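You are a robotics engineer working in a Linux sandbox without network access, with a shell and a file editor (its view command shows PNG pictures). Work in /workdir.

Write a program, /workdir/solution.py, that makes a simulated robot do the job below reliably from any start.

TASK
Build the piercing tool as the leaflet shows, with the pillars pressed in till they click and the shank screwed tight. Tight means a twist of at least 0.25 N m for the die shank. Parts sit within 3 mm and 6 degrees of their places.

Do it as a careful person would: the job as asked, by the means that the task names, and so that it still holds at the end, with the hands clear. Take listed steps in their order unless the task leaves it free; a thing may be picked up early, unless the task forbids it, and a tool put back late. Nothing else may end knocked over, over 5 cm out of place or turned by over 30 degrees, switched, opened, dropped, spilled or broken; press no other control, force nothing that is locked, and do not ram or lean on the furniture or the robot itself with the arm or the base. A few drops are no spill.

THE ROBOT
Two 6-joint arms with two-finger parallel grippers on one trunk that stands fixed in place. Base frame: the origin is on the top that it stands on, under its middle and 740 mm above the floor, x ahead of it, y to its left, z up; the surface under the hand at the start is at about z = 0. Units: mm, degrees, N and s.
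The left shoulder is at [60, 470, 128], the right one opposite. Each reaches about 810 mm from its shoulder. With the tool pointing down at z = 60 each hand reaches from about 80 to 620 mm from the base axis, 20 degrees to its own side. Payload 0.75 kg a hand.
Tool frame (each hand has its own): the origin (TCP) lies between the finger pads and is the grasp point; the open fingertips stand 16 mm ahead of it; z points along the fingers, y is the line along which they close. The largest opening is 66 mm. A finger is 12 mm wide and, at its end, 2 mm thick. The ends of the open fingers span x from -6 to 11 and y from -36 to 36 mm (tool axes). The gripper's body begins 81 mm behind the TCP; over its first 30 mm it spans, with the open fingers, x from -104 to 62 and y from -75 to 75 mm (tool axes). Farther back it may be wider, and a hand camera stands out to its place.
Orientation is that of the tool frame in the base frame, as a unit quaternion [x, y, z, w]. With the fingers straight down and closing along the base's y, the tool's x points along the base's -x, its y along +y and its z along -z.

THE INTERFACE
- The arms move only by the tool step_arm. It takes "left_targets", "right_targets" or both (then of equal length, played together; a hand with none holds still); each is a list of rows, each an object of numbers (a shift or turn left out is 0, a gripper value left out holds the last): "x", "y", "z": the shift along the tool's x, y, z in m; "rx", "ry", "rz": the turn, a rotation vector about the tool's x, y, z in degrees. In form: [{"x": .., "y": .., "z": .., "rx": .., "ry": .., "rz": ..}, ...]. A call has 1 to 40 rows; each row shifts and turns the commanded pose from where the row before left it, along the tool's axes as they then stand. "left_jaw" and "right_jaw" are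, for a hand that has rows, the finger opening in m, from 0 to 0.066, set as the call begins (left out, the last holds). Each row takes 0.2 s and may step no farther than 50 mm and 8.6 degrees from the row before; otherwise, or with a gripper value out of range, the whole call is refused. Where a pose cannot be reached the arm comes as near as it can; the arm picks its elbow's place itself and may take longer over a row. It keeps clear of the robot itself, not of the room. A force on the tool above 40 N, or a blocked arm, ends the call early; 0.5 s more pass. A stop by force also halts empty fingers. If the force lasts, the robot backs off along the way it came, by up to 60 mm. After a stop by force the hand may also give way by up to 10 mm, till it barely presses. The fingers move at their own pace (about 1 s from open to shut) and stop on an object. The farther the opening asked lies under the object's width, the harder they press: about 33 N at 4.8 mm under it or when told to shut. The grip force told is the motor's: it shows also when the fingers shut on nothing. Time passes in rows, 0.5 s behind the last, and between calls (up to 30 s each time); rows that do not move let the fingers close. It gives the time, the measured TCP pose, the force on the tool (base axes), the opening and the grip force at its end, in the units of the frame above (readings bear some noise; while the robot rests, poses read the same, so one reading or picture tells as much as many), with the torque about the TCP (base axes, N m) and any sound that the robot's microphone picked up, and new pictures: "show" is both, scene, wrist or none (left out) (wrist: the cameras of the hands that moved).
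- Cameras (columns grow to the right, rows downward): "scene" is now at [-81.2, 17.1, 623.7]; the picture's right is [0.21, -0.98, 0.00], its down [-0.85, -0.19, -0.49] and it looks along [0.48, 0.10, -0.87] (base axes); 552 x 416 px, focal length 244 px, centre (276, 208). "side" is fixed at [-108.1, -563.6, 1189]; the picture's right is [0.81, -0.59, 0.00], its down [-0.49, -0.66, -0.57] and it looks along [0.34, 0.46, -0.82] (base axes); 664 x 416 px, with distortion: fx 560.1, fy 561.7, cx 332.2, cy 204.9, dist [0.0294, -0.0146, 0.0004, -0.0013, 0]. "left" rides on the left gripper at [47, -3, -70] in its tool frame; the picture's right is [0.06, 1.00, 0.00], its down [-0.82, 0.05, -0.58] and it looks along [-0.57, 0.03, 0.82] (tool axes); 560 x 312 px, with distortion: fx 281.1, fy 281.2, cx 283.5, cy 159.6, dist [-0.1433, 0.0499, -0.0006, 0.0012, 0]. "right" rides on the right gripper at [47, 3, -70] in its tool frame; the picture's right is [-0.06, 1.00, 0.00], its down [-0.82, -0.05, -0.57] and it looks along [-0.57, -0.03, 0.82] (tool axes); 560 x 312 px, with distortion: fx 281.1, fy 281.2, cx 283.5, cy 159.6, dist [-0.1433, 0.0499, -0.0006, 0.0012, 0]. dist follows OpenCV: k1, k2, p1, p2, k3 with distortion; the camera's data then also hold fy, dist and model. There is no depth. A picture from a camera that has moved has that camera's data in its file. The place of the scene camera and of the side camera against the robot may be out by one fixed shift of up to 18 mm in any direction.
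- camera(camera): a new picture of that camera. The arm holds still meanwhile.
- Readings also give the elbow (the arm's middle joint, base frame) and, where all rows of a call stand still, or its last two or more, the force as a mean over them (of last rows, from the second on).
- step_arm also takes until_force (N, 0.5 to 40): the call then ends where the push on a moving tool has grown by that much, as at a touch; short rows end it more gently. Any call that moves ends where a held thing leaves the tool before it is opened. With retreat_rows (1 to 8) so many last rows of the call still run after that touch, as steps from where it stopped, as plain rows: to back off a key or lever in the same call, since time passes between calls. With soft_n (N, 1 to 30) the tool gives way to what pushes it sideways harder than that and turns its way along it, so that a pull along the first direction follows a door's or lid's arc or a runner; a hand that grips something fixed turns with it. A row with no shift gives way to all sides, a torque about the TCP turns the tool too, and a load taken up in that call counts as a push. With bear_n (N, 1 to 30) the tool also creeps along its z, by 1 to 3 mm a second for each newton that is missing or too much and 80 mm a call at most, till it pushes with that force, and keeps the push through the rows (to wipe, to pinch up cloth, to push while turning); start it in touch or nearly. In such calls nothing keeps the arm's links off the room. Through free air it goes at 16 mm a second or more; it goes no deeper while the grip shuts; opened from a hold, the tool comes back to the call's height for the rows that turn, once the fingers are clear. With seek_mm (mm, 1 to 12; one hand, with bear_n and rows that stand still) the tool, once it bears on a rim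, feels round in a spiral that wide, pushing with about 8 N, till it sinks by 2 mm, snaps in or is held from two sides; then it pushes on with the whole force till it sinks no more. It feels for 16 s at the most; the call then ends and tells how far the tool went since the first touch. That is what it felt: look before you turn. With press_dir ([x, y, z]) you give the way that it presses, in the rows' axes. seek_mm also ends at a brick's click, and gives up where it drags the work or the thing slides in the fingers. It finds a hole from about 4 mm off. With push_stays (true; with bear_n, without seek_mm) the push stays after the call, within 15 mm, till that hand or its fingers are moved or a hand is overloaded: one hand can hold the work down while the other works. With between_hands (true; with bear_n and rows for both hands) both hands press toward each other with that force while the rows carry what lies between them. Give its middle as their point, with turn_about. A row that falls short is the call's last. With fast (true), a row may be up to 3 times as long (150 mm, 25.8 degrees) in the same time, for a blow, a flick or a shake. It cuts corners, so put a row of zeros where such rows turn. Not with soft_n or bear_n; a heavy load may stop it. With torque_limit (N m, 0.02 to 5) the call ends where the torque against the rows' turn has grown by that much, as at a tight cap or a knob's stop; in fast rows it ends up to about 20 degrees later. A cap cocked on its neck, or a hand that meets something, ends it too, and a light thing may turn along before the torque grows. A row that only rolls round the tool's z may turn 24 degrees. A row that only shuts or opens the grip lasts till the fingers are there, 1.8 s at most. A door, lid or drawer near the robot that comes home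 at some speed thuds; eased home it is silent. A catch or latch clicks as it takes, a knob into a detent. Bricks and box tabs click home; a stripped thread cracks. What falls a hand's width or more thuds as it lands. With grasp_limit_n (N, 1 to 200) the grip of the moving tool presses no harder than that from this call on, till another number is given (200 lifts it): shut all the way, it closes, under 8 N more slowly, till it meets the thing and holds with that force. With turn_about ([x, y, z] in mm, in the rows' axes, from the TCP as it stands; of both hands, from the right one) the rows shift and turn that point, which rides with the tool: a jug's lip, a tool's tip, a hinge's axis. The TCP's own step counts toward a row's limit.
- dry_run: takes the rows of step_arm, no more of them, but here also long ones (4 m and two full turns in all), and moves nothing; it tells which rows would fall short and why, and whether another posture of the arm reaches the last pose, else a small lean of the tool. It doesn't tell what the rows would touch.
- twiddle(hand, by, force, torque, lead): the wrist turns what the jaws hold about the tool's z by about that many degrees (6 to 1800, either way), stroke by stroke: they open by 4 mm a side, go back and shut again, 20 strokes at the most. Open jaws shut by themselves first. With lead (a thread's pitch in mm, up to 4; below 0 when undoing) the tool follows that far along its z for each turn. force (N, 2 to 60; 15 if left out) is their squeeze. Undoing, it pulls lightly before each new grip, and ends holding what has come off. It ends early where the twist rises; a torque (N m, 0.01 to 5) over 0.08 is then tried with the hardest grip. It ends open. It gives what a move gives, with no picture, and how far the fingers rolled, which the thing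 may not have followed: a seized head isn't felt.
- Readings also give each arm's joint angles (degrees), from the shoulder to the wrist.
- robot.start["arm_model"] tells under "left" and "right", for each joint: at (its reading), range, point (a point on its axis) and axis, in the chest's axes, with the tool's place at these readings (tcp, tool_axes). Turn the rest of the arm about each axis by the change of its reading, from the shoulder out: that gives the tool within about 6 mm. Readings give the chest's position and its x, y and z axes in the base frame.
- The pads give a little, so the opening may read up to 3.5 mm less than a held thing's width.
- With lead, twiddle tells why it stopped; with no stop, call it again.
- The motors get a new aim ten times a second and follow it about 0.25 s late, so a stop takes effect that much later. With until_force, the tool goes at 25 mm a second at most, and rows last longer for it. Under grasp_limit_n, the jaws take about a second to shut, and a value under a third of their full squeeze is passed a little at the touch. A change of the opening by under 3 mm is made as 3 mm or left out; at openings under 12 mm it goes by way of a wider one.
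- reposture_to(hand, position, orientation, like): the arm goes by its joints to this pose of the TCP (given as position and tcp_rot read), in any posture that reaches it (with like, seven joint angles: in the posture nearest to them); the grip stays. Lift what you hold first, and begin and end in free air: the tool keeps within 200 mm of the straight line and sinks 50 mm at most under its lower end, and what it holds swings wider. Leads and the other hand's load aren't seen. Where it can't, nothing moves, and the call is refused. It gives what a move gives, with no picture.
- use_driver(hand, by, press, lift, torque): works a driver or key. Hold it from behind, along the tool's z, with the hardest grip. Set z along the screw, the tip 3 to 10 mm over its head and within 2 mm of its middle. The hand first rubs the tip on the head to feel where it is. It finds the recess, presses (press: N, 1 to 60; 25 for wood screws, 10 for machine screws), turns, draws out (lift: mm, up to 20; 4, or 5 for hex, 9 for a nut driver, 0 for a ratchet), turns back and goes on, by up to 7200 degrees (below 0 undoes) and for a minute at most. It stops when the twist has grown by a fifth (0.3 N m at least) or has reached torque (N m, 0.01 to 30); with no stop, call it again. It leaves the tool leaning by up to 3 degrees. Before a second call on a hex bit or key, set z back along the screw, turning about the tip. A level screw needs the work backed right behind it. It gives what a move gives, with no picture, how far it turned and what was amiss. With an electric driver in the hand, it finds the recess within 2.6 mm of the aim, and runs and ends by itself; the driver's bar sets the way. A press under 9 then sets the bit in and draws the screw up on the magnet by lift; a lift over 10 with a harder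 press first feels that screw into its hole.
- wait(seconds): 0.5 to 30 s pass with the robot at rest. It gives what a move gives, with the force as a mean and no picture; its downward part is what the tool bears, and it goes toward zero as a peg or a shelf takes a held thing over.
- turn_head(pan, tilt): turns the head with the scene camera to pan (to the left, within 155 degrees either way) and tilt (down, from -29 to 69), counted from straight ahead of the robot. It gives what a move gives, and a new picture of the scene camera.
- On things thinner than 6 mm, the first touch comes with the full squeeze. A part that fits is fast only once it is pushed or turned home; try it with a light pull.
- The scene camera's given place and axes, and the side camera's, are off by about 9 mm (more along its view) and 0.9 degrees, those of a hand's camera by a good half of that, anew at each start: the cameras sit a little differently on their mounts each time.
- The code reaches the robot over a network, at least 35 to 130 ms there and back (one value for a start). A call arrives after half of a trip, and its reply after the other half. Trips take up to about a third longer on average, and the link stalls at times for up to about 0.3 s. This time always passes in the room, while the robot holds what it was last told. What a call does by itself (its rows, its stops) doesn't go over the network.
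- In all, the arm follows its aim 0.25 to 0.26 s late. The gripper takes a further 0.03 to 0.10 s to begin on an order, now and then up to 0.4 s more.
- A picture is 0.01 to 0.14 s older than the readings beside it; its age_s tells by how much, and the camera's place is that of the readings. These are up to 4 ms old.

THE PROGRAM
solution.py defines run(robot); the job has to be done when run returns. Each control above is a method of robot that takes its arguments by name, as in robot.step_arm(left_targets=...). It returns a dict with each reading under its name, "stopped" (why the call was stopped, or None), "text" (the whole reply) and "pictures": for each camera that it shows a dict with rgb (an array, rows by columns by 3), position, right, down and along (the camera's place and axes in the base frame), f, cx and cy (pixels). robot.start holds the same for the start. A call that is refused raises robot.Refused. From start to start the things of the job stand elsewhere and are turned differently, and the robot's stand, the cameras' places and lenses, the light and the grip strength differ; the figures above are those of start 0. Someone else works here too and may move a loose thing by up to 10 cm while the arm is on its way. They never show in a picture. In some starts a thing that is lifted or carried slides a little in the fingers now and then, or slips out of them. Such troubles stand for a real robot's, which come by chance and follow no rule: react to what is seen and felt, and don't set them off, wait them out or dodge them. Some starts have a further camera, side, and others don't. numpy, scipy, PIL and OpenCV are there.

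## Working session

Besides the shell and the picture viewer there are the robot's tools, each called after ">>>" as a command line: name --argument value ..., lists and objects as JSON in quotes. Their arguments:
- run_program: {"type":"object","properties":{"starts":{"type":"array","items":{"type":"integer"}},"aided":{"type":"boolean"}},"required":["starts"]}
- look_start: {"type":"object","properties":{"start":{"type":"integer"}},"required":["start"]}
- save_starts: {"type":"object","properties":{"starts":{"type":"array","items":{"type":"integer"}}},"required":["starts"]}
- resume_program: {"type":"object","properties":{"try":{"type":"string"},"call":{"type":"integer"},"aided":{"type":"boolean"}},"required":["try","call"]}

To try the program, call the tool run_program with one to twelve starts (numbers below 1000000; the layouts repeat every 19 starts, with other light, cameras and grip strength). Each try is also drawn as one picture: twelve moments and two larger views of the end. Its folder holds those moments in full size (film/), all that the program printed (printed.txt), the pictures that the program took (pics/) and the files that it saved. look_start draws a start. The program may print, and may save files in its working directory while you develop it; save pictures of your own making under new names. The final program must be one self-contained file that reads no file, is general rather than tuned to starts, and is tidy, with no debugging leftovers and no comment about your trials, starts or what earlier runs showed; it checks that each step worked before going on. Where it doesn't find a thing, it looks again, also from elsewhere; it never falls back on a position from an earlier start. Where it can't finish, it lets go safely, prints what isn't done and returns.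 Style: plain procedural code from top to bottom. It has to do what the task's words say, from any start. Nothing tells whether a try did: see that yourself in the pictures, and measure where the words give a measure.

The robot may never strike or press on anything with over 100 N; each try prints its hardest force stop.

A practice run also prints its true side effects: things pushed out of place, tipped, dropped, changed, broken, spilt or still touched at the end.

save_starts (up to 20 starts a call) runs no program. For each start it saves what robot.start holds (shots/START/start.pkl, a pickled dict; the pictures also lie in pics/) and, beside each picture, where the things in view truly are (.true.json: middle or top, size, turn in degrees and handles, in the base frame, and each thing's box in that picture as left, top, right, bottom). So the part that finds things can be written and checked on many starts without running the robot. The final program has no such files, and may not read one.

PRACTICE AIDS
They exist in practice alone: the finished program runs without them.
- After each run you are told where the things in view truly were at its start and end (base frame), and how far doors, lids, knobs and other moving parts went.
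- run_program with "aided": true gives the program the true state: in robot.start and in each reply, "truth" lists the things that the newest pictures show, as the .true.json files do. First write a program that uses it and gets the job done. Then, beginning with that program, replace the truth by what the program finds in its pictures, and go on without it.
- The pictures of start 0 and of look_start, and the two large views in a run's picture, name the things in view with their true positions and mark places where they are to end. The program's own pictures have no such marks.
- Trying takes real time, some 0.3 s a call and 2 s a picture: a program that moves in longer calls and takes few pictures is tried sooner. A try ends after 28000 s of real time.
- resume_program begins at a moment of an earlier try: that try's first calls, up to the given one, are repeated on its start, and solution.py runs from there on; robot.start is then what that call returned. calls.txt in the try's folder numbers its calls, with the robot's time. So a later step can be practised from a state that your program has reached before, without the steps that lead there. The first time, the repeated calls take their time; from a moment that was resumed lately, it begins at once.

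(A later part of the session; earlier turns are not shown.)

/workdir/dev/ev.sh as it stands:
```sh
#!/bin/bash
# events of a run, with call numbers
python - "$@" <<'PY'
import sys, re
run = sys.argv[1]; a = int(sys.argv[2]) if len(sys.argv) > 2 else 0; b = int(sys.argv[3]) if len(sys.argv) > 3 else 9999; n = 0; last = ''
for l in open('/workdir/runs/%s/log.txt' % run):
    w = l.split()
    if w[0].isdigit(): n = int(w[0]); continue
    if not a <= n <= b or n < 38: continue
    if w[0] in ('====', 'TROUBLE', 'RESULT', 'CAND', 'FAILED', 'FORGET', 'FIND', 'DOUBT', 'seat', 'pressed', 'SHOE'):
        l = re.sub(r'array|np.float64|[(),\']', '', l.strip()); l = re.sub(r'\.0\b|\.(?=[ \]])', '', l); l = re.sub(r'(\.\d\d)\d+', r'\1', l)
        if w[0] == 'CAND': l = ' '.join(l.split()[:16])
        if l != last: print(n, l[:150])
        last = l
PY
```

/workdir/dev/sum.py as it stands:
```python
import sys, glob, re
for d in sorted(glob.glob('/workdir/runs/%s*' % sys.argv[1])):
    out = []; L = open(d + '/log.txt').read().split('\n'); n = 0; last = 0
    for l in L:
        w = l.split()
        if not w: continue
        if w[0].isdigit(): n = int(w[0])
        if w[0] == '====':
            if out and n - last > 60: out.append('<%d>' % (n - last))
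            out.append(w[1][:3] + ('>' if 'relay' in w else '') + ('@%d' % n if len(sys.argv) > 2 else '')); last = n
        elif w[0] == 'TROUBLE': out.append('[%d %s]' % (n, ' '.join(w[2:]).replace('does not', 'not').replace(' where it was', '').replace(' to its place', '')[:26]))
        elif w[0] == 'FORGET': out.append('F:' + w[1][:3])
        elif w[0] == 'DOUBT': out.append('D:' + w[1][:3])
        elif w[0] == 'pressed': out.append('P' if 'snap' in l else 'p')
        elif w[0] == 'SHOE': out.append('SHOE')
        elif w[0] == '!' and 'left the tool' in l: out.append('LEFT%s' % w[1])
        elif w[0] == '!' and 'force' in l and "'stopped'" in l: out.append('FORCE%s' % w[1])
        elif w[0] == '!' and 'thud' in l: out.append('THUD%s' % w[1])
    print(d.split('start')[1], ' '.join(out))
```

>>> run_program --starts '[107,108,109,110,111,112,113,114,115,116,117,118]' --aided true

```text
start 107: the program ran to its end; ended at 1926 s after 859 calls; force stops 0; side effects: none; picture: runs/025_start107/film.png
truly, at the start (base frame, mm): die shoe middle [355.0, 27.0, 12.0], turned 24.0 degrees; die block middle [267.0, 344.0, 8.0], turned -67.0 degrees; stripper bridge middle [415.0, 257.0, 9.0], turned -161.0 degrees; punch plate middle [158.0, -36.0, 17.0], turned -88.0 degrees; dowel pin middle [405.0, -108.0, 31.0], turned -79.0 degrees; die button middle [507.0, 62.0, 11.0], turned 48.0 degrees; die spring middle [388.0, 167.0, 20.0], turned 160.0 degrees; pillar bush middle [479.0, -234.0, 12.0], turned 7.0 degrees; piercing punch middle [508.0, -27.0, 19.0], turned -177.0 degrees; dowel pin middle [414.0, -153.0, 31.0], turned -79.0 degrees; die button middle [232.0, 169.0, 11.0], turned 107.0 degrees; die spring middle [449.0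, 378.0, 20.0], turned 2.0 degrees; pillar bush middle [238.0, -88.0, 12.0], turned -156.0 degrees; piercing punch middle [406.0, -225.0, 19.0], turned -138.0 degrees; die shank middle [288.0, 195.0, 21.0], turned 5.0 degrees; guide pillar middle [452.0, -99.0, 56.0], turned -79.0 degrees
truly, at the end (base frame, mm): die shoe middle [355.0, 27.0, 12.0], turned 23.0 degrees; die block middle [354.0, 27.0, 32.0], turned 23.0 degrees; stripper bridge middle [354.0, 27.0, 49.0], turned -157.0 degrees; punch plate middle [354.0, 27.0, 86.0], turned 24.0 degrees; dowel pin middle [330.0, 3.0, 35.0], turned -10.0 degrees; die button middle [341.0, 21.0, 35.0], turned 22.0 degrees; die spring middle [414.0, 52.0, 44.0], turned -132.0 degrees; pillar bush middle [296.0, 2.0, 76.0], turned 15.0 degrees; piercing punch middle [368.0, 32.0, 70.0], turned -180.0 degrees; dowel pin middle [379.0, 50.0, 35.0], turned -33.0 degrees; die button middle [368.0, 33.0, 35.0], turned 86.0 degrees; die spring middle [296.0, 1.0, 44.0], turned -140.0 degrees; pillar bush middle [414.0, 52.0, 76.0], turned -147.0 degrees; die shank middle [354.0, 27.0, 110.0], turned 25.0 degrees; guide pillar middle [296.0, 1.0, 54.0], turned -126.0 degrees; guide pillar middle [413.0, 52.0, 54.0], turned -100.0 degrees

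start 108: the program ran to its end; ended at 1536 s after 721 calls; force stops 0; side effects: none; picture: runs/025_start108/film.png
truly, at the start (base frame, mm): die shoe middle [409.0, 41.0, 12.0], turned 74.0 degrees; die block middle [204.0, 234.0, 8.0], turned 142.0 degrees; stripper bridge middle [340.0, 227.0, 9.0], turned -128.0 degrees; punch plate middle [145.0, 89.0, 17.0], turned -168.0 degrees; dowel pin middle [347.0, -136.0, 31.0], turned -89.0 degrees; die button middle [470.0, -196.0, 11.0], turned -2.0 degrees; die spring middle [317.0, 373.0, 20.0], turned 30.0 degrees; pillar bush middle [168.0, 7.0, 12.0], turned -74.0 degrees; piercing punch middle [464.0, -115.0, 19.0], turned -164.0 degrees; dowel pin middle [348.0, -182.0, 31.0], turned -89.0 degrees; die button middle [182.0, -100.0, 11.0], turned 140.0 degrees; die spring middle [448.0, 335.0, 20.0], turned 19.0 degrees; pillar bush middle [238.0, -27.0, 12.0], turned -178.0 degrees; piercing punch middle [191.0, -158.0, 19.0], turned 141.0 degrees; die shank middle [433.0, 245.0, 21.0], turned 3.0 degrees; guide pillar middle [395.0, -134.0, 56.0], turned -89.0 degrees
truly, at the end (base frame, mm): die shoe middle [409.0, 41.0, 12.0], turned 74.0 degrees; die block middle [409.0, 41.0, 32.0], turned 74.0 degrees; stripper bridge middle [409.0, 41.0, 49.0], turned -106.0 degrees; punch plate middle [408.0, 41.0, 86.0], turned 74.0 degrees; dowel pin middle [412.0, 7.0, 35.0], turned -72.0 degrees; die button middle [413.0, 56.0, 35.0], turned 133.0 degrees; die spring middle [391.0, -21.0, 44.0], turned -56.0 degrees; pillar bush middle [391.0, -21.0, 76.0], turned -100.0 degrees; piercing punch middle [404.0, 27.0, 70.0], turned -151.0 degrees; dowel pin middle [406.0,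 75.0, 35.0], turned -73.0 degrees; die button middle [405.0, 27.0, 36.0], turned 150.0 degrees; die spring middle [426.0, 102.0, 44.0], turned -56.0 degrees; pillar bush middle [426.0, 102.0, 76.0], turned -149.0 degrees; piercing punch middle [412.0, 56.0, 70.0], turned 108.0 degrees; die shank middle [408.0, 41.0, 116.0], turned -27.0 degrees; guide pillar middle [426.0, 102.0, 54.0], turned -97.0 degrees
Stopped because the left hand has no free way. Not fitted: shank.

start 109: the program ran to its end; ended at 1852 s after 802 calls; force stops 0; side effects: none; picture: runs/025_start109/film.png
truly, at the start (base frame, mm): die shoe middle [129.0, -179.0, 12.0], turned 108.0 degrees; die block middle [197.0, 234.0, 8.0], turned 97.0 degrees; stripper bridge middle [372.0, 243.0, 9.0], turned -118.0 degrees; punch plate middle [249.0, 112.0, 17.0], turned 0.0 degrees; dowel pin middle [401.0, -148.0, 31.0], turned -71.0 degrees; die button middle [468.0, -42.0, 11.0], turned 48.0 degrees; die spring middle [356.0, 31.0, 20.0], turned -66.0 degrees; pillar bush middle [233.0, -29.0, 12.0], turned 6.0 degrees; piercing punch middle [154.0, 17.0, 19.0], turned 95.0 degrees; dowel pin middle [416.0, -191.0, 31.0], turned -71.0 degrees; die button middle [358.0, -74.0, 11.0], turned 116.0 degrees; die spring middle [282.0, 215.0, 20.0], turned -29.0 degrees; pillar bush middle [239.0, -254.0, 12.0], turned -32.0 degrees; piercing punch middle [287.0, -97.0, 19.0], turned 44.0 degrees; die shank middle [448.0, 53.0, 21.0], turned 71.0 degrees; guide pillar middle [446.0, -132.0, 56.0], turned -71.0 degrees
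truly, at the end (base frame, mm): die shoe middle [129.0, -179.0, 12.0], turned 108.0 degrees; die block middle [129.0, -179.0, 32.0], turned 108.0 degrees; stripper bridge middle [129.0, -179.0, 49.0], turned -73.0 degrees; punch plate middle [129.0, -179.0, 86.0], turned -73.0 degrees; dowel pin middle [108.0, -152.0, 35.0], turned -30.0 degrees; die button middle [125.0, -165.0, 35.0], turned 156.0 degrees; die spring middle [148.0, -239.0, 44.0], turned -19.0 degrees; pillar bush middle [110.0, -118.0, 76.0], turned 8.0 degrees; piercing punch middle [125.0, -164.0, 70.0], turned 111.0 degrees; dowel pin middle [150.0, -206.0, 35.0], turned -40.0 degrees; die button middle [133.0, -194.0, 35.0], turned 165.0 degrees; die spring middle [109.0, -117.0, 44.0], turned -58.0 degrees; pillar bush middle [148.0, -240.0, 76.0], turned -14.0 degrees; piercing punch middle [133.0, -193.0, 70.0], turned 77.0 degrees; die shank middle [129.0, -179.0, 110.0], turned 87.0 degrees; guide pillar middle [110.0, -118.0, 54.0], turned -57.0 degrees

start 110: the program ran to its end; ended at 1605 s after 726 calls; force stops 0; side effects: none; picture: runs/025_start110/film.png
truly, at the start (base frame, mm): die shoe middle [340.0, 13.0, 12.0], turned -89.0 degrees; die block middle [257.0, 230.0, 8.0], turned 68.0 degrees; stripper bridge middle [347.0, 217.0, 9.0], turned -86.0 degrees; punch plate middle [141.0, -18.0, 17.0], turned 55.0 degrees; dowel pin middle [375.0, -126.0, 31.0], turned -95.0 degrees; die button middle [411.0, 191.0, 11.0], turned -94.0 degrees; die spring middle [127.0, 225.0, 20.0], turned 131.0 degrees; pillar bush middle [196.0, -156.0, 12.0], turned 37.0 degrees; piercing punch middle [251.0, -105.0, 19.0], turned 30.0 degrees; dowel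 pin middle [371.0, -172.0, 31.0], turned -95.0 degrees; die button middle [479.0, -62.0, 11.0], turned -174.0 degrees; die spring middle [387.0, 340.0, 20.0], turned -71.0 degrees; pillar bush middle [464.0, 22.0, 12.0], turned -92.0 degrees; piercing punch middle [392.0, -276.0, 19.0], turned -140.0 degrees; die shank middle [147.0, 139.0, 21.0], turned -56.0 degrees; guide pillar middle [423.0, -130.0, 56.0], turned -95.0 degrees
truly, at the end (base frame, mm): die shoe middle [340.0, 12.0, 12.0], turned -89.0 degrees; die block middle [340.0, 12.0, 32.0], turned 91.0 degrees; stripper bridge middle [340.0, 12.0, 49.0], turned -89.0 degrees; punch plate middle [340.0, 11.0, 86.0], turned 90.0 degrees; dowel pin middle [353.0, -20.0, 35.0], turned -58.0 degrees; die button middle [340.0, -3.0, 35.0], turned -131.0 degrees; die spring middle [339.0, 76.0, 44.0], turned 131.0 degrees; pillar bush middle [341.0, -52.0, 76.0], turned 20.0 degrees; piercing punch middle [340.0, -3.0, 70.0], turned 44.0 degrees; dowel pin middle [328.0, 44.0, 35.0], turned -71.0 degrees; die button middle [340.0, 27.0, 35.0], turned -118.0 degrees; die spring middle [341.0, -51.0, 44.0], turned -147.0 degrees; pillar bush middle [340.0, 76.0, 76.0], turned -107.0 degrees; piercing punch middle [341.0, 27.0, 70.0], turned -100.0 degrees; die shank middle [340.0, 11.0, 110.0], turned -56.0 degrees; guide pillar middle [341.0, -52.0, 54.0], turned -74.0 degrees

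start 111: the program ran to its end; ended at 1813 s after 765 calls; force stops 0; side effects: none; picture: runs/025_start111/film.png
truly, at the start (base frame, mm): die shoe middle [323.0, 63.0, 12.0], turned -96.0 degrees; die block middle [215.0, 190.0, 8.0], turned -100.0 degrees; stripper bridge middle [285.0, 350.0, 9.0], turned 47.0 degrees; punch plate middle [162.0, 1.0, 17.0], turned 74.0 degrees; dowel pin middle [381.0, -137.0, 31.0], turned -90.0 degrees; die button middle [140.0, 124.0, 11.0], turned 179.0 degrees; die spring middle [424.0, 257.0, 20.0], turned 2.0 degrees; pillar bush middle [357.0, -270.0, 12.0], turned -98.0 degrees; piercing punch middle [274.0, -266.0, 19.0], turned -63.0 degrees; dowel pin middle [381.0, -183.0, 31.0], turned -90.0 degrees; die button middle [413.0, -33.0, 11.0], turned -109.0 degrees; die spring middle [162.0, 311.0, 20.0], turned 127.0 degrees; pillar bush middle [244.0, -144.0, 12.0], turned -126.0 degrees; piercing punch middle [203.0, -249.0, 19.0], turned 42.0 degrees; die shank middle [338.0, 237.0, 21.0], turned -147.0 degrees; guide pillar middle [429.0, -137.0, 56.0], turned -90.0 degrees
truly, at the end (base frame, mm): die shoe middle [323.0, 62.0, 12.0], turned -96.0 degrees; die block middle [323.0, 62.0, 32.0], turned -96.0 degrees; stripper bridge middle [323.0, 62.0, 49.0], turned -96.0 degrees; punch plate middle [323.0, 63.0, 86.0], turned 83.0 degrees; dowel pin middle [314.0, 95.0, 35.0], turned -53.0 degrees; die button middle [325.0, 77.0, 35.0], turned -141.0 degrees; die spring middle [316.0, -1.0, 44.0], turned -47.0 degrees; pillar bush middle [316.0, -1.0, 76.0], turned -76.0 degrees; piercing punch middle [321.0, 48.0, 70.0], turned -36.0 degrees; dowel pin middle [331.0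, 29.0, 35.0], turned -40.0 degrees; die button middle [321.0, 47.0, 35.0], turned -38.0 degrees; die spring middle [330.0, 126.0, 44.0], turned 98.0 degrees; pillar bush middle [329.0, 126.0, 76.0], turned -116.0 degrees; piercing punch middle [325.0, 78.0, 70.0], turned 34.0 degrees; die shank middle [323.0, 63.0, 110.0], turned -162.0 degrees; guide pillar middle [329.0, 126.0, 54.0], turned -82.0 degrees

start 112: the program ran to its end; ended at 1915 s after 816 calls; force stops 0; side effects: none; picture: runs/025_start112/film.png
truly, at the start (base frame, mm): die shoe middle [339.0, 82.0, 12.0], turned -112.0 degrees; die block middle [366.0, 434.0, 8.0], turned -51.0 degrees; stripper bridge middle [344.0, 254.0, 9.0], turned -61.0 degrees; punch plate middle [124.0, 137.0, 17.0], turned -161.0 degrees; dowel pin middle [338.0, -124.0, 31.0], turned -89.0 degrees; die button middle [172.0, -45.0, 11.0], turned 116.0 degrees; die spring middle [257.0, 235.0, 20.0], turned 159.0 degrees; pillar bush middle [117.0, -209.0, 12.0], turned -3.0 degrees; piercing punch middle [467.0, -48.0, 19.0], turned -68.0 degrees; dowel pin middle [339.0, -170.0, 31.0], turned -89.0 degrees; die button middle [193.0, 16.0, 11.0], turned -40.0 degrees; die spring middle [199.0, 234.0, 20.0], turned 3.0 degrees; pillar bush middle [446.0, -274.0, 12.0], turned -29.0 degrees; piercing punch middle [135.0, 28.0, 19.0], turned 123.0 degrees; die shank middle [79.0, 232.0, 21.0], turned 68.0 degrees; guide pillar middle [386.0, -123.0, 56.0], turned -89.0 degrees
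truly, at the end (base frame, mm): die shoe middle [339.0, 81.0, 12.0], turned -112.0 degrees; die block middle [340.0, 81.0, 32.0], turned -112.0 degrees; stripper bridge middle [340.0, 81.0, 49.0], turned -112.0 degrees; punch plate middle [340.0, 81.0, 86.0], turned -112.0 degrees; dowel pin middle [339.0, 47.0, 35.0], turned -80.0 degrees; die button middle [345.0, 95.0, 35.0], turned 113.0 degrees; die spring middle [364.0, 141.0, 44.0], turned 105.0 degrees; pillar bush middle [364.0, 140.0, 76.0], turned 5.0 degrees; piercing punch middle [334.0, 67.0, 70.0], turned -28.0 degrees; dowel pin middle [340.0, 116.0, 35.0], turned -107.0 degrees; die button middle [334.0, 68.0, 35.0], turned -61.0 degrees; die spring middle [315.0, 22.0, 44.0], turned -61.0 degrees; pillar bush middle [315.0, 22.0, 76.0], turned -7.0 degrees; piercing punch middle [345.0, 95.0, 70.0], turned 102.0 degrees; die shank middle [340.0, 81.0, 110.0], turned 70.0 degrees; guide pillar middle [315.0, 22.0, 54.0], turned -96.0 degrees

start 113: the program ran to its end; ended at 2039 s after 881 calls; force stops 1, the hardest at 46 N; side effects: none; picture: runs/025_start113/film.png
truly, at the start (base frame, mm): die shoe middle [362.0, 53.0, 12.0], turned -66.0 degrees; die block middle [105.0, 102.0, 8.0], turned -15.0 degrees; stripper bridge middle [177.0, 356.0, 9.0], turned 88.0 degrees; punch plate middle [236.0, -163.0, 17.0], turned 99.0 degrees; dowel pin middle [396.0, -114.0, 31.0], turned -96.0 degrees; die button middle [434.0, -258.0, 11.0], turned 107.0 degrees; die spring middle [457.0, 215.0, 20.0], turned 52.0 degrees; pillar bush middle [391.0, 225.0, 12.0], turned -121.0 degrees; piercing punch middle [330.0, -251.0, 19.0], turned 140.0 degrees; dowel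 pin middle [391.0, -159.0, 31.0], turned -96.0 degrees; die button middle [325.0, -319.0, 11.0], turned -155.0 degrees; die spring middle [317.0, 309.0, 20.0], turned -98.0 degrees; pillar bush middle [223.0, 132.0, 12.0], turned -67.0 degrees; piercing punch middle [163.0, -156.0, 19.0], turned -57.0 degrees; die shank middle [192.0, -19.0, 21.0], turned 179.0 degrees; guide pillar middle [444.0, -119.0, 56.0], turned -96.0 degrees
truly, at the end (base frame, mm): die shoe middle [361.0, 53.0, 12.0], turned -66.0 degrees; die block middle [361.0, 54.0, 32.0], turned -67.0 degrees; stripper bridge middle [361.0, 54.0, 49.0], turned -67.0 degrees; punch plate middle [361.0, 54.0, 86.0], turned 113.0 degrees; dowel pin middle [338.0, 78.0, 35.0], turned -100.0 degrees; die button middle [368.0, 40.0, 35.0], turned 158.0 degrees; die spring middle [388.0, -6.0, 44.0], turned 11.0 degrees; pillar bush middle [336.0, 112.0, 76.0], turned -141.0 degrees; piercing punch middle [367.0, 40.0, 70.0], turned -165.0 degrees; dowel pin middle [385.0, 29.0, 35.0], turned -100.0 degrees; die button middle [356.0, 68.0, 35.0], turned -104.0 degrees; die spring middle [336.0, 112.0, 44.0], turned -153.0 degrees; pillar bush middle [387.0, -5.0, 76.0], turned -82.0 degrees; piercing punch middle [355.0, 68.0, 70.0], turned -51.0 degrees; die shank middle [361.0, 54.0, 110.0], turned -160.0 degrees; guide pillar middle [336.0, 112.0, 54.0], turned -67.0 degrees

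start 114: the program ran to its end; ended at 2733 s after 1346 calls; force stops 0; side effects: none; picture: runs/025_start114/film.png
truly, at the start (base frame, mm): die shoe middle [358.0, 71.0, 12.0], turned -94.0 degrees; die block middle [142.0, 210.0, 8.0], turned -36.0 degrees; stripper bridge middle [462.0, 282.0, 9.0], turned -111.0 degrees; punch plate middle [204.0, -118.0, 17.0], turned 91.0 degrees; dowel pin middle [354.0, -63.0, 31.0], turned -93.0 degrees; die button middle [375.0, 265.0, 11.0], turned -149.0 degrees; die spring middle [250.0, 112.0, 20.0], turned -110.0 degrees; pillar bush middle [469.0, -263.0, 12.0], turned 47.0 degrees; piercing punch middle [259.0, -99.0, 19.0], turned 97.0 degrees; dowel pin middle [352.0, -109.0, 31.0], turned -93.0 degrees; die button middle [402.0, -205.0, 11.0], turned -166.0 degrees; die spring middle [238.0, 202.0, 20.0], turned 84.0 degrees; pillar bush middle [483.0, 6.0, 12.0], turned 105.0 degrees; piercing punch middle [499.0, 104.0, 19.0], turned -38.0 degrees; die shank middle [228.0, 466.0, 21.0], turned -21.0 degrees; guide pillar middle [402.0, -65.0, 56.0], turned -93.0 degrees
truly, at the end (base frame, mm): die shoe middle [358.0, 72.0, 12.0], turned -95.0 degrees; die block middle [357.0, 71.0, 32.0], turned -95.0 degrees; stripper bridge middle [357.0, 72.0, 49.0], turned 85.0 degrees; punch plate middle [357.0, 73.0, 86.0], turned 85.0 degrees; die button middle [356.0, 56.0, 35.0], turned -151.0 degrees; die spring middle [353.0, 8.0, 44.0], turned -145.0 degrees; pillar bush middle [352.0, 8.0, 76.0], turned 130.0 degrees; piercing punch middle [358.0, 87.0, 70.0], turned 74.0 degrees; die button middle [358.0, 86.0, 35.0], turned -96.0 degrees; die spring middle [362.0, 135.0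, 44.0], turned 49.0 degrees; pillar bush middle [363.0, 136.0, 76.0], turned 100.0 degrees; die shank middle [357.0, 73.0, 110.0], turned -87.0 degrees; guide pillar middle [363.0, 135.0, 54.0], turned -65.0 degrees; guide pillar middle [352.0, 8.0, 54.0], turned -110.0 degrees; lamination pack middle [394.0, -375.0, 46.0], turned -90.0 degrees; brass nut middle [333.0, -420.0, 8.0], turned -90.0 degrees

start 115: the program ran to its end; ended at 2562 s after 967 calls; force stops 3, the hardest at 66 N; side effects: none; picture: runs/025_start115/film.png
truly, at the start (base frame, mm): die shoe middle [346.0, 1.0, 12.0], turned -88.0 degrees; die block middle [161.0, 123.0, 8.0], turned -164.0 degrees; stripper bridge middle [225.0, 262.0, 9.0], turned -165.0 degrees; punch plate middle [166.0, -123.0, 17.0], turned 11.0 degrees; dowel pin middle [423.0, -127.0, 31.0], turned -90.0 degrees; die button middle [517.0, 290.0, 11.0], turned -136.0 degrees; die spring middle [353.0, 234.0, 20.0], turned 152.0 degrees; pillar bush middle [492.0, -2.0, 12.0], turned 127.0 degrees; piercing punch middle [278.0, -115.0, 19.0], turned 3.0 degrees; dowel pin middle [423.0, -173.0, 31.0], turned -90.0 degrees; die button middle [322.0, 187.0, 11.0], turned -76.0 degrees; die spring middle [444.0, 284.0, 20.0], turned -63.0 degrees; pillar bush middle [339.0, -286.0, 12.0], turned 162.0 degrees; piercing punch middle [317.0, -199.0, 19.0], turned -150.0 degrees; die shank middle [263.0, 413.0, 21.0], turned -102.0 degrees; guide pillar middle [471.0, -127.0, 56.0], turned -90.0 degrees
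truly, at the end (base frame, mm): die shoe middle [346.0, 1.0, 12.0], turned -88.0 degrees; die block middle [346.0, 1.0, 32.0], turned 92.0 degrees; stripper bridge middle [346.0, 2.0, 49.0], turned 92.0 degrees; punch plate middle [346.0, 1.0, 86.0], turned 92.0 degrees; dowel pin middle [359.0, -30.0, 35.0], turned -31.0 degrees; die button middle [346.0, -14.0, 35.0], turned 137.0 degrees; die spring middle [344.0, 65.0, 44.0], turned 108.0 degrees; pillar bush middle [343.0, 65.0, 76.0], turned 165.0 degrees; piercing punch middle [346.0, -14.0, 70.0], turned 21.0 degrees; dowel pin middle [333.0, 33.0, 35.0], turned -31.0 degrees; die button middle [345.0, 16.0, 35.0], turned -29.0 degrees; die spring middle [349.0, -63.0, 44.0], turned -123.0 degrees; pillar bush middle [348.0, -63.0, 76.0], turned 180.0 degrees; piercing punch middle [345.0, 16.0, 70.0], turned -118.0 degrees; die shank middle [346.0, 1.0, 111.0], turned -179.0 degrees; guide pillar middle [349.0, -63.0, 54.0], turned -72.0 degrees
Stopped because no hand can take the shank where it lies. Not fitted: shank.

start 116: the program ran to its end; ended at 1678 s after 790 calls; force stops 0; side effects: none; picture: runs/025_start116/film.png
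truly, at the start (base frame, mm): die shoe middle [352.0, 25.0, 12.0], turned -88.0 degrees; die block middle [490.0, 417.0, 8.0], turned -34.0 degrees; stripper bridge middle [449.0, 169.0, 9.0], turned 179.0 degrees; punch plate middle [282.0, 228.0, 17.0], turned -91.0 degrees; dowel pin middle [449.0, -132.0, 31.0], turned -89.0 degrees; die button middle [430.0, 5.0, 11.0], turned 126.0 degrees; die spring middle [239.0, 15.0, 20.0], turned -92.0 degrees; pillar bush middle [444.0, 67.0, 12.0], turned -59.0 degrees; piercing punch middle [438.0, -251.0, 19.0], turned 36.0 degrees; dowel pin middle [450.0, -178.0, 31.0], turned -89.0 degrees; die button middle [493.0, -11.0, 11.0], turned -33.0 degrees; die spring middle [389.0, 344.0, 20.0], turned 3.0 degrees; pillar bush middle [169.0, -13.0, 12.0], turned 168.0 degrees; piercing punch middle [344.0, -215.0, 19.0], turned 69.0 degrees; die shank middle [360.0, 229.0, 21.0], turned 107.0 degrees; guide pillar middle [497.0, -131.0, 56.0], turned -89.0 degrees
truly, at the end (base frame, mm): die shoe middle [352.0, 24.0, 12.0], turned -88.0 degrees; die block middle [352.0, 24.0, 32.0], turned -88.0 degrees; stripper bridge middle [352.0, 24.0, 49.0], turned 92.0 degrees; punch plate middle [351.0, 24.0, 86.0], turned -89.0 degrees; dowel pin middle [339.0, 56.0, 35.0], turned -86.0 degrees; die button middle [352.0, 9.0, 35.0], turned 140.0 degrees; die spring middle [354.0, -40.0, 44.0], turned -91.0 degrees; pillar bush middle [350.0, 88.0, 76.0], turned -73.0 degrees; piercing punch middle [351.0, 39.0, 70.0], turned 100.0 degrees; dowel pin middle [365.0, -7.0, 35.0], turned -23.0 degrees; die button middle [351.0, 39.0, 35.0], turned 45.0 degrees; die spring middle [350.0, 88.0, 44.0], turned -56.0 degrees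; pillar bush middle [353.0, -40.0, 76.0], turned 136.0 degrees; piercing punch middle [352.0, 9.0, 70.0], turned 102.0 degrees; die shank middle [351.0, 24.0, 110.0], turned 73.0 degrees; guide pillar middle [354.0, -40.0, 54.0], turned -72.0 degrees

start 117: the program ran to its end; ended at 1118 s after 515 calls; force stops 0; side effects: none; picture: runs/025_start117/film.png
truly, at the start (base frame, mm): die shoe middle [330.0, 207.0, 12.0], turned -98.0 degrees; die block middle [502.0, 522.0, 8.0], turned -68.0 degrees; stripper bridge middle [211.0, 371.0, 9.0], turned 177.0 degrees; punch plate middle [92.0, 159.0, 17.0], turned 139.0 degrees; dowel pin middle [395.0, 70.0, 31.0], turned -91.0 degrees; die button middle [388.0, -27.0, 11.0], turned 58.0 degrees; die spring middle [306.0, 422.0, 20.0], turned 160.0 degrees; pillar bush middle [469.0, 171.0, 12.0], turned 89.0 degrees; piercing punch middle [320.0, -31.0, 19.0], turned 158.0 degrees; dowel pin middle [395.0, 24.0, 31.0], turned -91.0 degrees; die button middle [491.0, 306.0, 11.0], turned 103.0 degrees; die spring middle [382.0, 520.0, 20.0], turned 169.0 degrees; pillar bush middle [131.0, 291.0, 12.0], turned 172.0 degrees; piercing punch middle [506.0, 263.0, 19.0], turned 58.0 degrees; die shank middle [435.0, 384.0, 21.0], turned 86.0 degrees; guide pillar middle [443.0, 70.0, 56.0], turned -91.0 degrees
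truly, at the end (base frame, mm): die shoe middle [330.0, 207.0, 12.0], turned -98.0 degrees; die block middle [329.0, 207.0, 32.0], turned -98.0 degrees; stripper bridge middle [329.0, 207.0, 49.0], turned 82.0 degrees; punch plate middle [52.0, 74.0, 17.0], turned 137.0 degrees; dowel pin middle [322.0, 240.0, 35.0], turned -136.0 degrees; die button middle [327.0, 192.0, 35.0], turned 53.0 degrees; die spring middle [339.0, 269.0, 44.0], turned 98.0 degrees; pillar bush middle [339.0, 270.0, 76.0], turned 96.0 degrees; piercing punch middle [320.0, -31.0, 19.0], turned 158.0 degrees; dowel pin middle [337.0, 174.0, 35.0], turned -155.0 degrees; die button middle [332.0, 222.0, 35.0], turned 141.0 degrees; die spring middle [321.0, 143.0, 44.0], turned 71.0 degrees; pillar bush middle [321.0, 143.0, 76.0], turned 179.0 degrees; piercing punch middle [506.0, 263.0, 19.0], turned 58.0 degrees; die shank middle [435.0, 384.0, 21.0], turned 86.0 degrees; guide pillar middle [339.0, 270.0, 54.0], turned -129.0 degrees
Stopped because no hand can take the plate to its place. Not fitted: plate, punch, shank.

start 118: the program ran to its end; ended at 1787 s after 772 calls; force stops 0; side effects: none; picture: runs/025_start118/film.png
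truly, at the start (base frame, mm): die shoe middle [359.0, 74.0, 12.0], turned -92.0 degrees; die block middle [215.0, 290.0, 8.0], turned -34.0 degrees; stripper bridge middle [398.0, 355.0, 9.0], turned -43.0 degrees; punch plate middle [152.0, 24.0, 17.0], turned 161.0 degrees; dowel pin middle [385.0, -84.0, 31.0], turned -98.0 degrees; die button middle [151.0, 103.0, 11.0], turned -36.0 degrees; die spring middle [417.0, 225.0, 20.0], turned -20.0 degrees; pillar bush middle [487.0, -4.0, 12.0], turned -126.0 degrees; piercing punch middle [354.0, 282.0, 19.0], turned -83.0 degrees; dowel pin middle [379.0, -130.0, 31.0], turned -98.0 degrees; die button middle [438.0, 67.0, 11.0], turned 71.0 degrees; die spring middle [485.0, 62.0, 20.0], turned 160.0 degrees; pillar bush middle [270.0, -218.0, 12.0], turned -71.0 degrees; piercing punch middle [195.0, -78.0, 19.0], turned 178.0 degrees; die shank middle [373.0, 450.0, 21.0], turned 163.0 degrees; guide pillar middle [432.0, -90.0, 56.0], turned -98.0 degrees
truly, at the end (base frame, mm): die shoe middle [359.0, 74.0, 12.0], turned -92.0 degrees; die block middle [359.0, 74.0, 32.0], turned -93.0 degrees; stripper bridge middle [359.0, 75.0, 49.0], turned -92.0 degrees; punch plate middle [360.0, 74.0, 86.0], turned 87.0 degrees; dowel pin middle [349.0, 107.0, 35.0], turned -94.0 degrees; die button middle [359.0, 60.0, 35.0], turned -37.0 degrees; die spring middle [362.0, 138.0, 44.0], turned -78.0 degrees; pillar bush middle [362.0, 138.0, 76.0], turned -122.0 degrees; piercing punch middle [359.0, 59.0, 70.0], turned -148.0 degrees; dowel pin middle [370.0, 42.0, 35.0], turned -76.0 degrees; die spring middle [357.0, 10.0, 44.0], turned 136.0 degrees; pillar bush middle [356.0, 10.0, 76.0], turned -77.0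 degrees; piercing punch middle [360.0, 89.0, 70.0], turned 163.0 degrees; die shank middle [360.0, 74.0, 110.0], turned 98.0 degrees; guide pillar middle [362.0, 138.0, 54.0], turned -91.0 degrees; guide pillar middle [357.0, 10.0, 54.0], turned -75.0 degrees
```

```bash
cd /workdir; python dev/sum.py 025 x | cut -c1-620; dev/ev.sh 025_start108 670 | head -20; dev/ev.sh 025_start117 470 | head -14;  dev/ev.sh 025_start115 700 | head -24
```

```text
107 dow@37 dow@71 blo@103 but@134 but@163 p bri@216 pil@249 P pil@298 P spr@343 spr@376 bus@411 bus@447 pla@478 p p [543 plate not sit] <67> pla@545 p p p <88> pun@633 pun@659 <80> sha@739
108 dow@37 dow@71 blo@108 but@138 p <64> but>@202 but@222 bri@263 pil@292 P pil>@336 pil@358 P spr@401 spr>@441 LEFT452 F:spr [453 spring is not] spr@467 bus@502 bus@530 pla@563 p pun@623 pun@656 sha@694 [720 left hand has no free way] [720 left hand has no free way] [720 left hand has no free way] [720 left hand has no free way] [720 left hand has no free way] [720 left hand has no free way] [720 left hand has no free way]
109 dow@37 dow@67 blo>@96 blo@114 [119 block not show] D:blo F:blo blo@146 but@176 but@205 bri>@240 bri@259 pil@288 P pil@335 P spr@380 spr@420 bus@459 bus@490 pla>@520 pla@542 p p <66> pun@608 pun@635 sha@668
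110 dow@37 dow@65 p <65> blo@130 but@162 but@195 bri@228 pil@258 P pil@302 P spr@344 spr@383 bus@418 bus@447 pla@477 pun@508 pun@539 sha@567
111 dow@37 dow@68 blo@103 but@134 but@167 bri@207 pil@235 P pil@285 P spr@333 [337 spring not show] D:spr F:spr spr@362 spr@400 bus@438 bus@470 pla@503 pun@532 pun>@589 pun@607 sha@640
112 dow@37 dow@67 blo@108 [119 block not come free] blo@130 but@160 but@186 bri@212 pil@239 P pil>@283 pil@307 P spr@351 spr@388 [398 spring not come free] spr@413 bus@459 bus>@494 bus@511 pla@544 p pun@597 LEFT608 F:pun [609 punch is not] pun@624 pun@654 sha@687
113 dow@37 dow@67 blo@94 but>@124 but@142 but>@169 but@187 bri@216 pil@249 P pil@293 P spr@340 spr@373 bus@404 bus@438 pla@471 [490 left arm was stopped on it] D:pla F:pla pla@527 [543 left arm was stopped on it] pla@559 FORCE598 p p p [648 plate not sit] <89> pla@648 pun@684 pun@711 sha@755
114 dow@37 dow@71 blo@102 but@131 but>@165 but@183 p bri@237 [239 bridge not show] D:bri F:bri bri@264 pil@295 P pil@343 P spr@388 spr@420 bus@453 bus@481 pla@515 p pun@566 p p [718 punch not sit] <154> pun@720 p p [854 punch not sit] <136> pun@856 p p [989 punch not sit] <135> pun@991 <91> pun@1082 <138> sha@1220
115 dow@37 p p [117 dowel not sit] <82> dow@119 dow@170 blo@202 [207 block not show] D:blo F:blo blo@232 but@259 but@297 bri@332 pil@362 P pil@407 P spr@457 spr@496 bus@530 bus@559 pla@596 p pun@649 pun@681 sha@711 LEFT831 F:sha [830 shank is not] FORCE905 FORCE959 FORCE963 <253> sta@964 [964 hand can take the shank wh] sta@966 [966 hand can take the shank wh] sta@966 [966 hand can take the shank wh] sta@966 [966 hand can take the shank wh] sta@966 [966 hand can take the shank wh] sta@966 [966 hand can take the shank wh]
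116 dow@37 dow@69 blo@105 but@136 but@168 bri@206 pil@233 P pil@276 P spr@319 spr@358 bus@394 bus@424 pla@455 p pun@508 pun@536 <116> sha@652
117 dow@36 dow@67 blo@94 but@126 <61> but@187 bri@231 pil@262 P pil@306 P spr@351 spr@385 bus@422 bus@454 pla@481 [483 plate not show] D:pla F:pla [508 hand can take the plate] [510 hand can take the plate] [512 hand can take the plate] [514 hand can take the plate] [514 hand can take the plate] [514 hand can take the plate]
118 dow@37 dow@73 blo@108 but@138 but@167 bri@201 pil@227 P pil>@274 pil@293 P spr@337 spr@373 bus@410 bus@440 [451 bush not come free] bus@462 pla@492 p p <68> pun@560 pun@588 sha@622
694 seat punch [0.01 0.03 50.91] err [0.9 -0.5 0.2] z 51 tilt 0/0.4
694 ==== shank left 8 2.5 t 1474
720 seat shank [0.15 0.31 95.59] err [0.7 -0.3 0.8] z 95 tilt 0/0.3
720 TROUBLE the left hand has no free way
481 seat bush [-0.41 0.08 64.31] err [-129.1 0.2 -0.2] z 64 tilt 0/0.6
481 ==== plate left 0 2 t 1008.7
483 TROUBLE the plate does not show where it was
485 DOUBT plate
496 FORGET plate [90 160 -0] [[52 74 17] [0 34] 0 137]
502 CAND plate 3 2 [U [39 84] 0.9 U [45 78] 0.9] [[52 74 17] [0
508 CAND plate 4 3 [U [45 78] 0.91 U [39 84] 0.91 U [45 81] 0.91]
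508 FIND plate 4 False [49 76] 136
508 TROUBLE no hand can take the plate to its place
711 seat punch [-0.02 0.05 50.87] err [29.7 0.2 0.4] z 51 tilt 1/0.6
711 ==== shank left 8 3.8 t 1532.3
740 seat shank [-0.14 0.21 95.2] err [-0.3 -0.3 0.7] z 95 tilt 0/0.1
830 FORGET shank [352 3 91] [[346 1 111] [90 132] 0 -179]
830 TROUBLE the shank is not where it was
841 CAND shank 3 38 [L [546 69] 0.48 L [552 84] 0.46 L [591 69] 0.38
848 CAND shank 4 72 [L [546 69] 0.37 L [564 48] 0.33 L [684 99] 0.32
848 FIND shank 4 None
852 CAND shank 3 63 [L [555 -72] 0.46 L [546 -33] 0.36 L [591 69] 0.35
852 FIND shank 3 None
860 CAND shank 4 69 [L [552 12] 0.43 L [546 69] 0.4 L [564 -21] 0.36
860 FIND shank 4 None
867 CAND shank 4 70 [L [546 69] 0.37 L [552 12] 0.35 L [561 57] 0.3
867 FIND shank 4 None
900 CAND shank 16 120 [L [618 -555] 0.5 L [564 -552] 0.49 L [555 -561] 0.47
906 CAND shank 3 75 [L [564 -552] 0.53 L [618 -555] 0.52 L [633 -528] 0.45
906 FIND shank 3 None
912 CAND shank 4 109 [L [618 -555] 0.51 L [648 -555] 0.5 L [579 -561] 0.49
912 FIND shank 4 None
917 CAND shank 3 59 [L [540 -36] 0.39 L [552 84] 0.39 L [549 213] 0.38
917 FIND shank 3 None
924 CAND shank 4 70 [L [552 81] 0.42 L [552 -33] 0.39 L [549 81] 0.38
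924 FIND shank 4 None
958 CAND shank 16 120 [L [645 -540] 0.5 L [582 -537] 0.5 L [552 -66] 0.48
```

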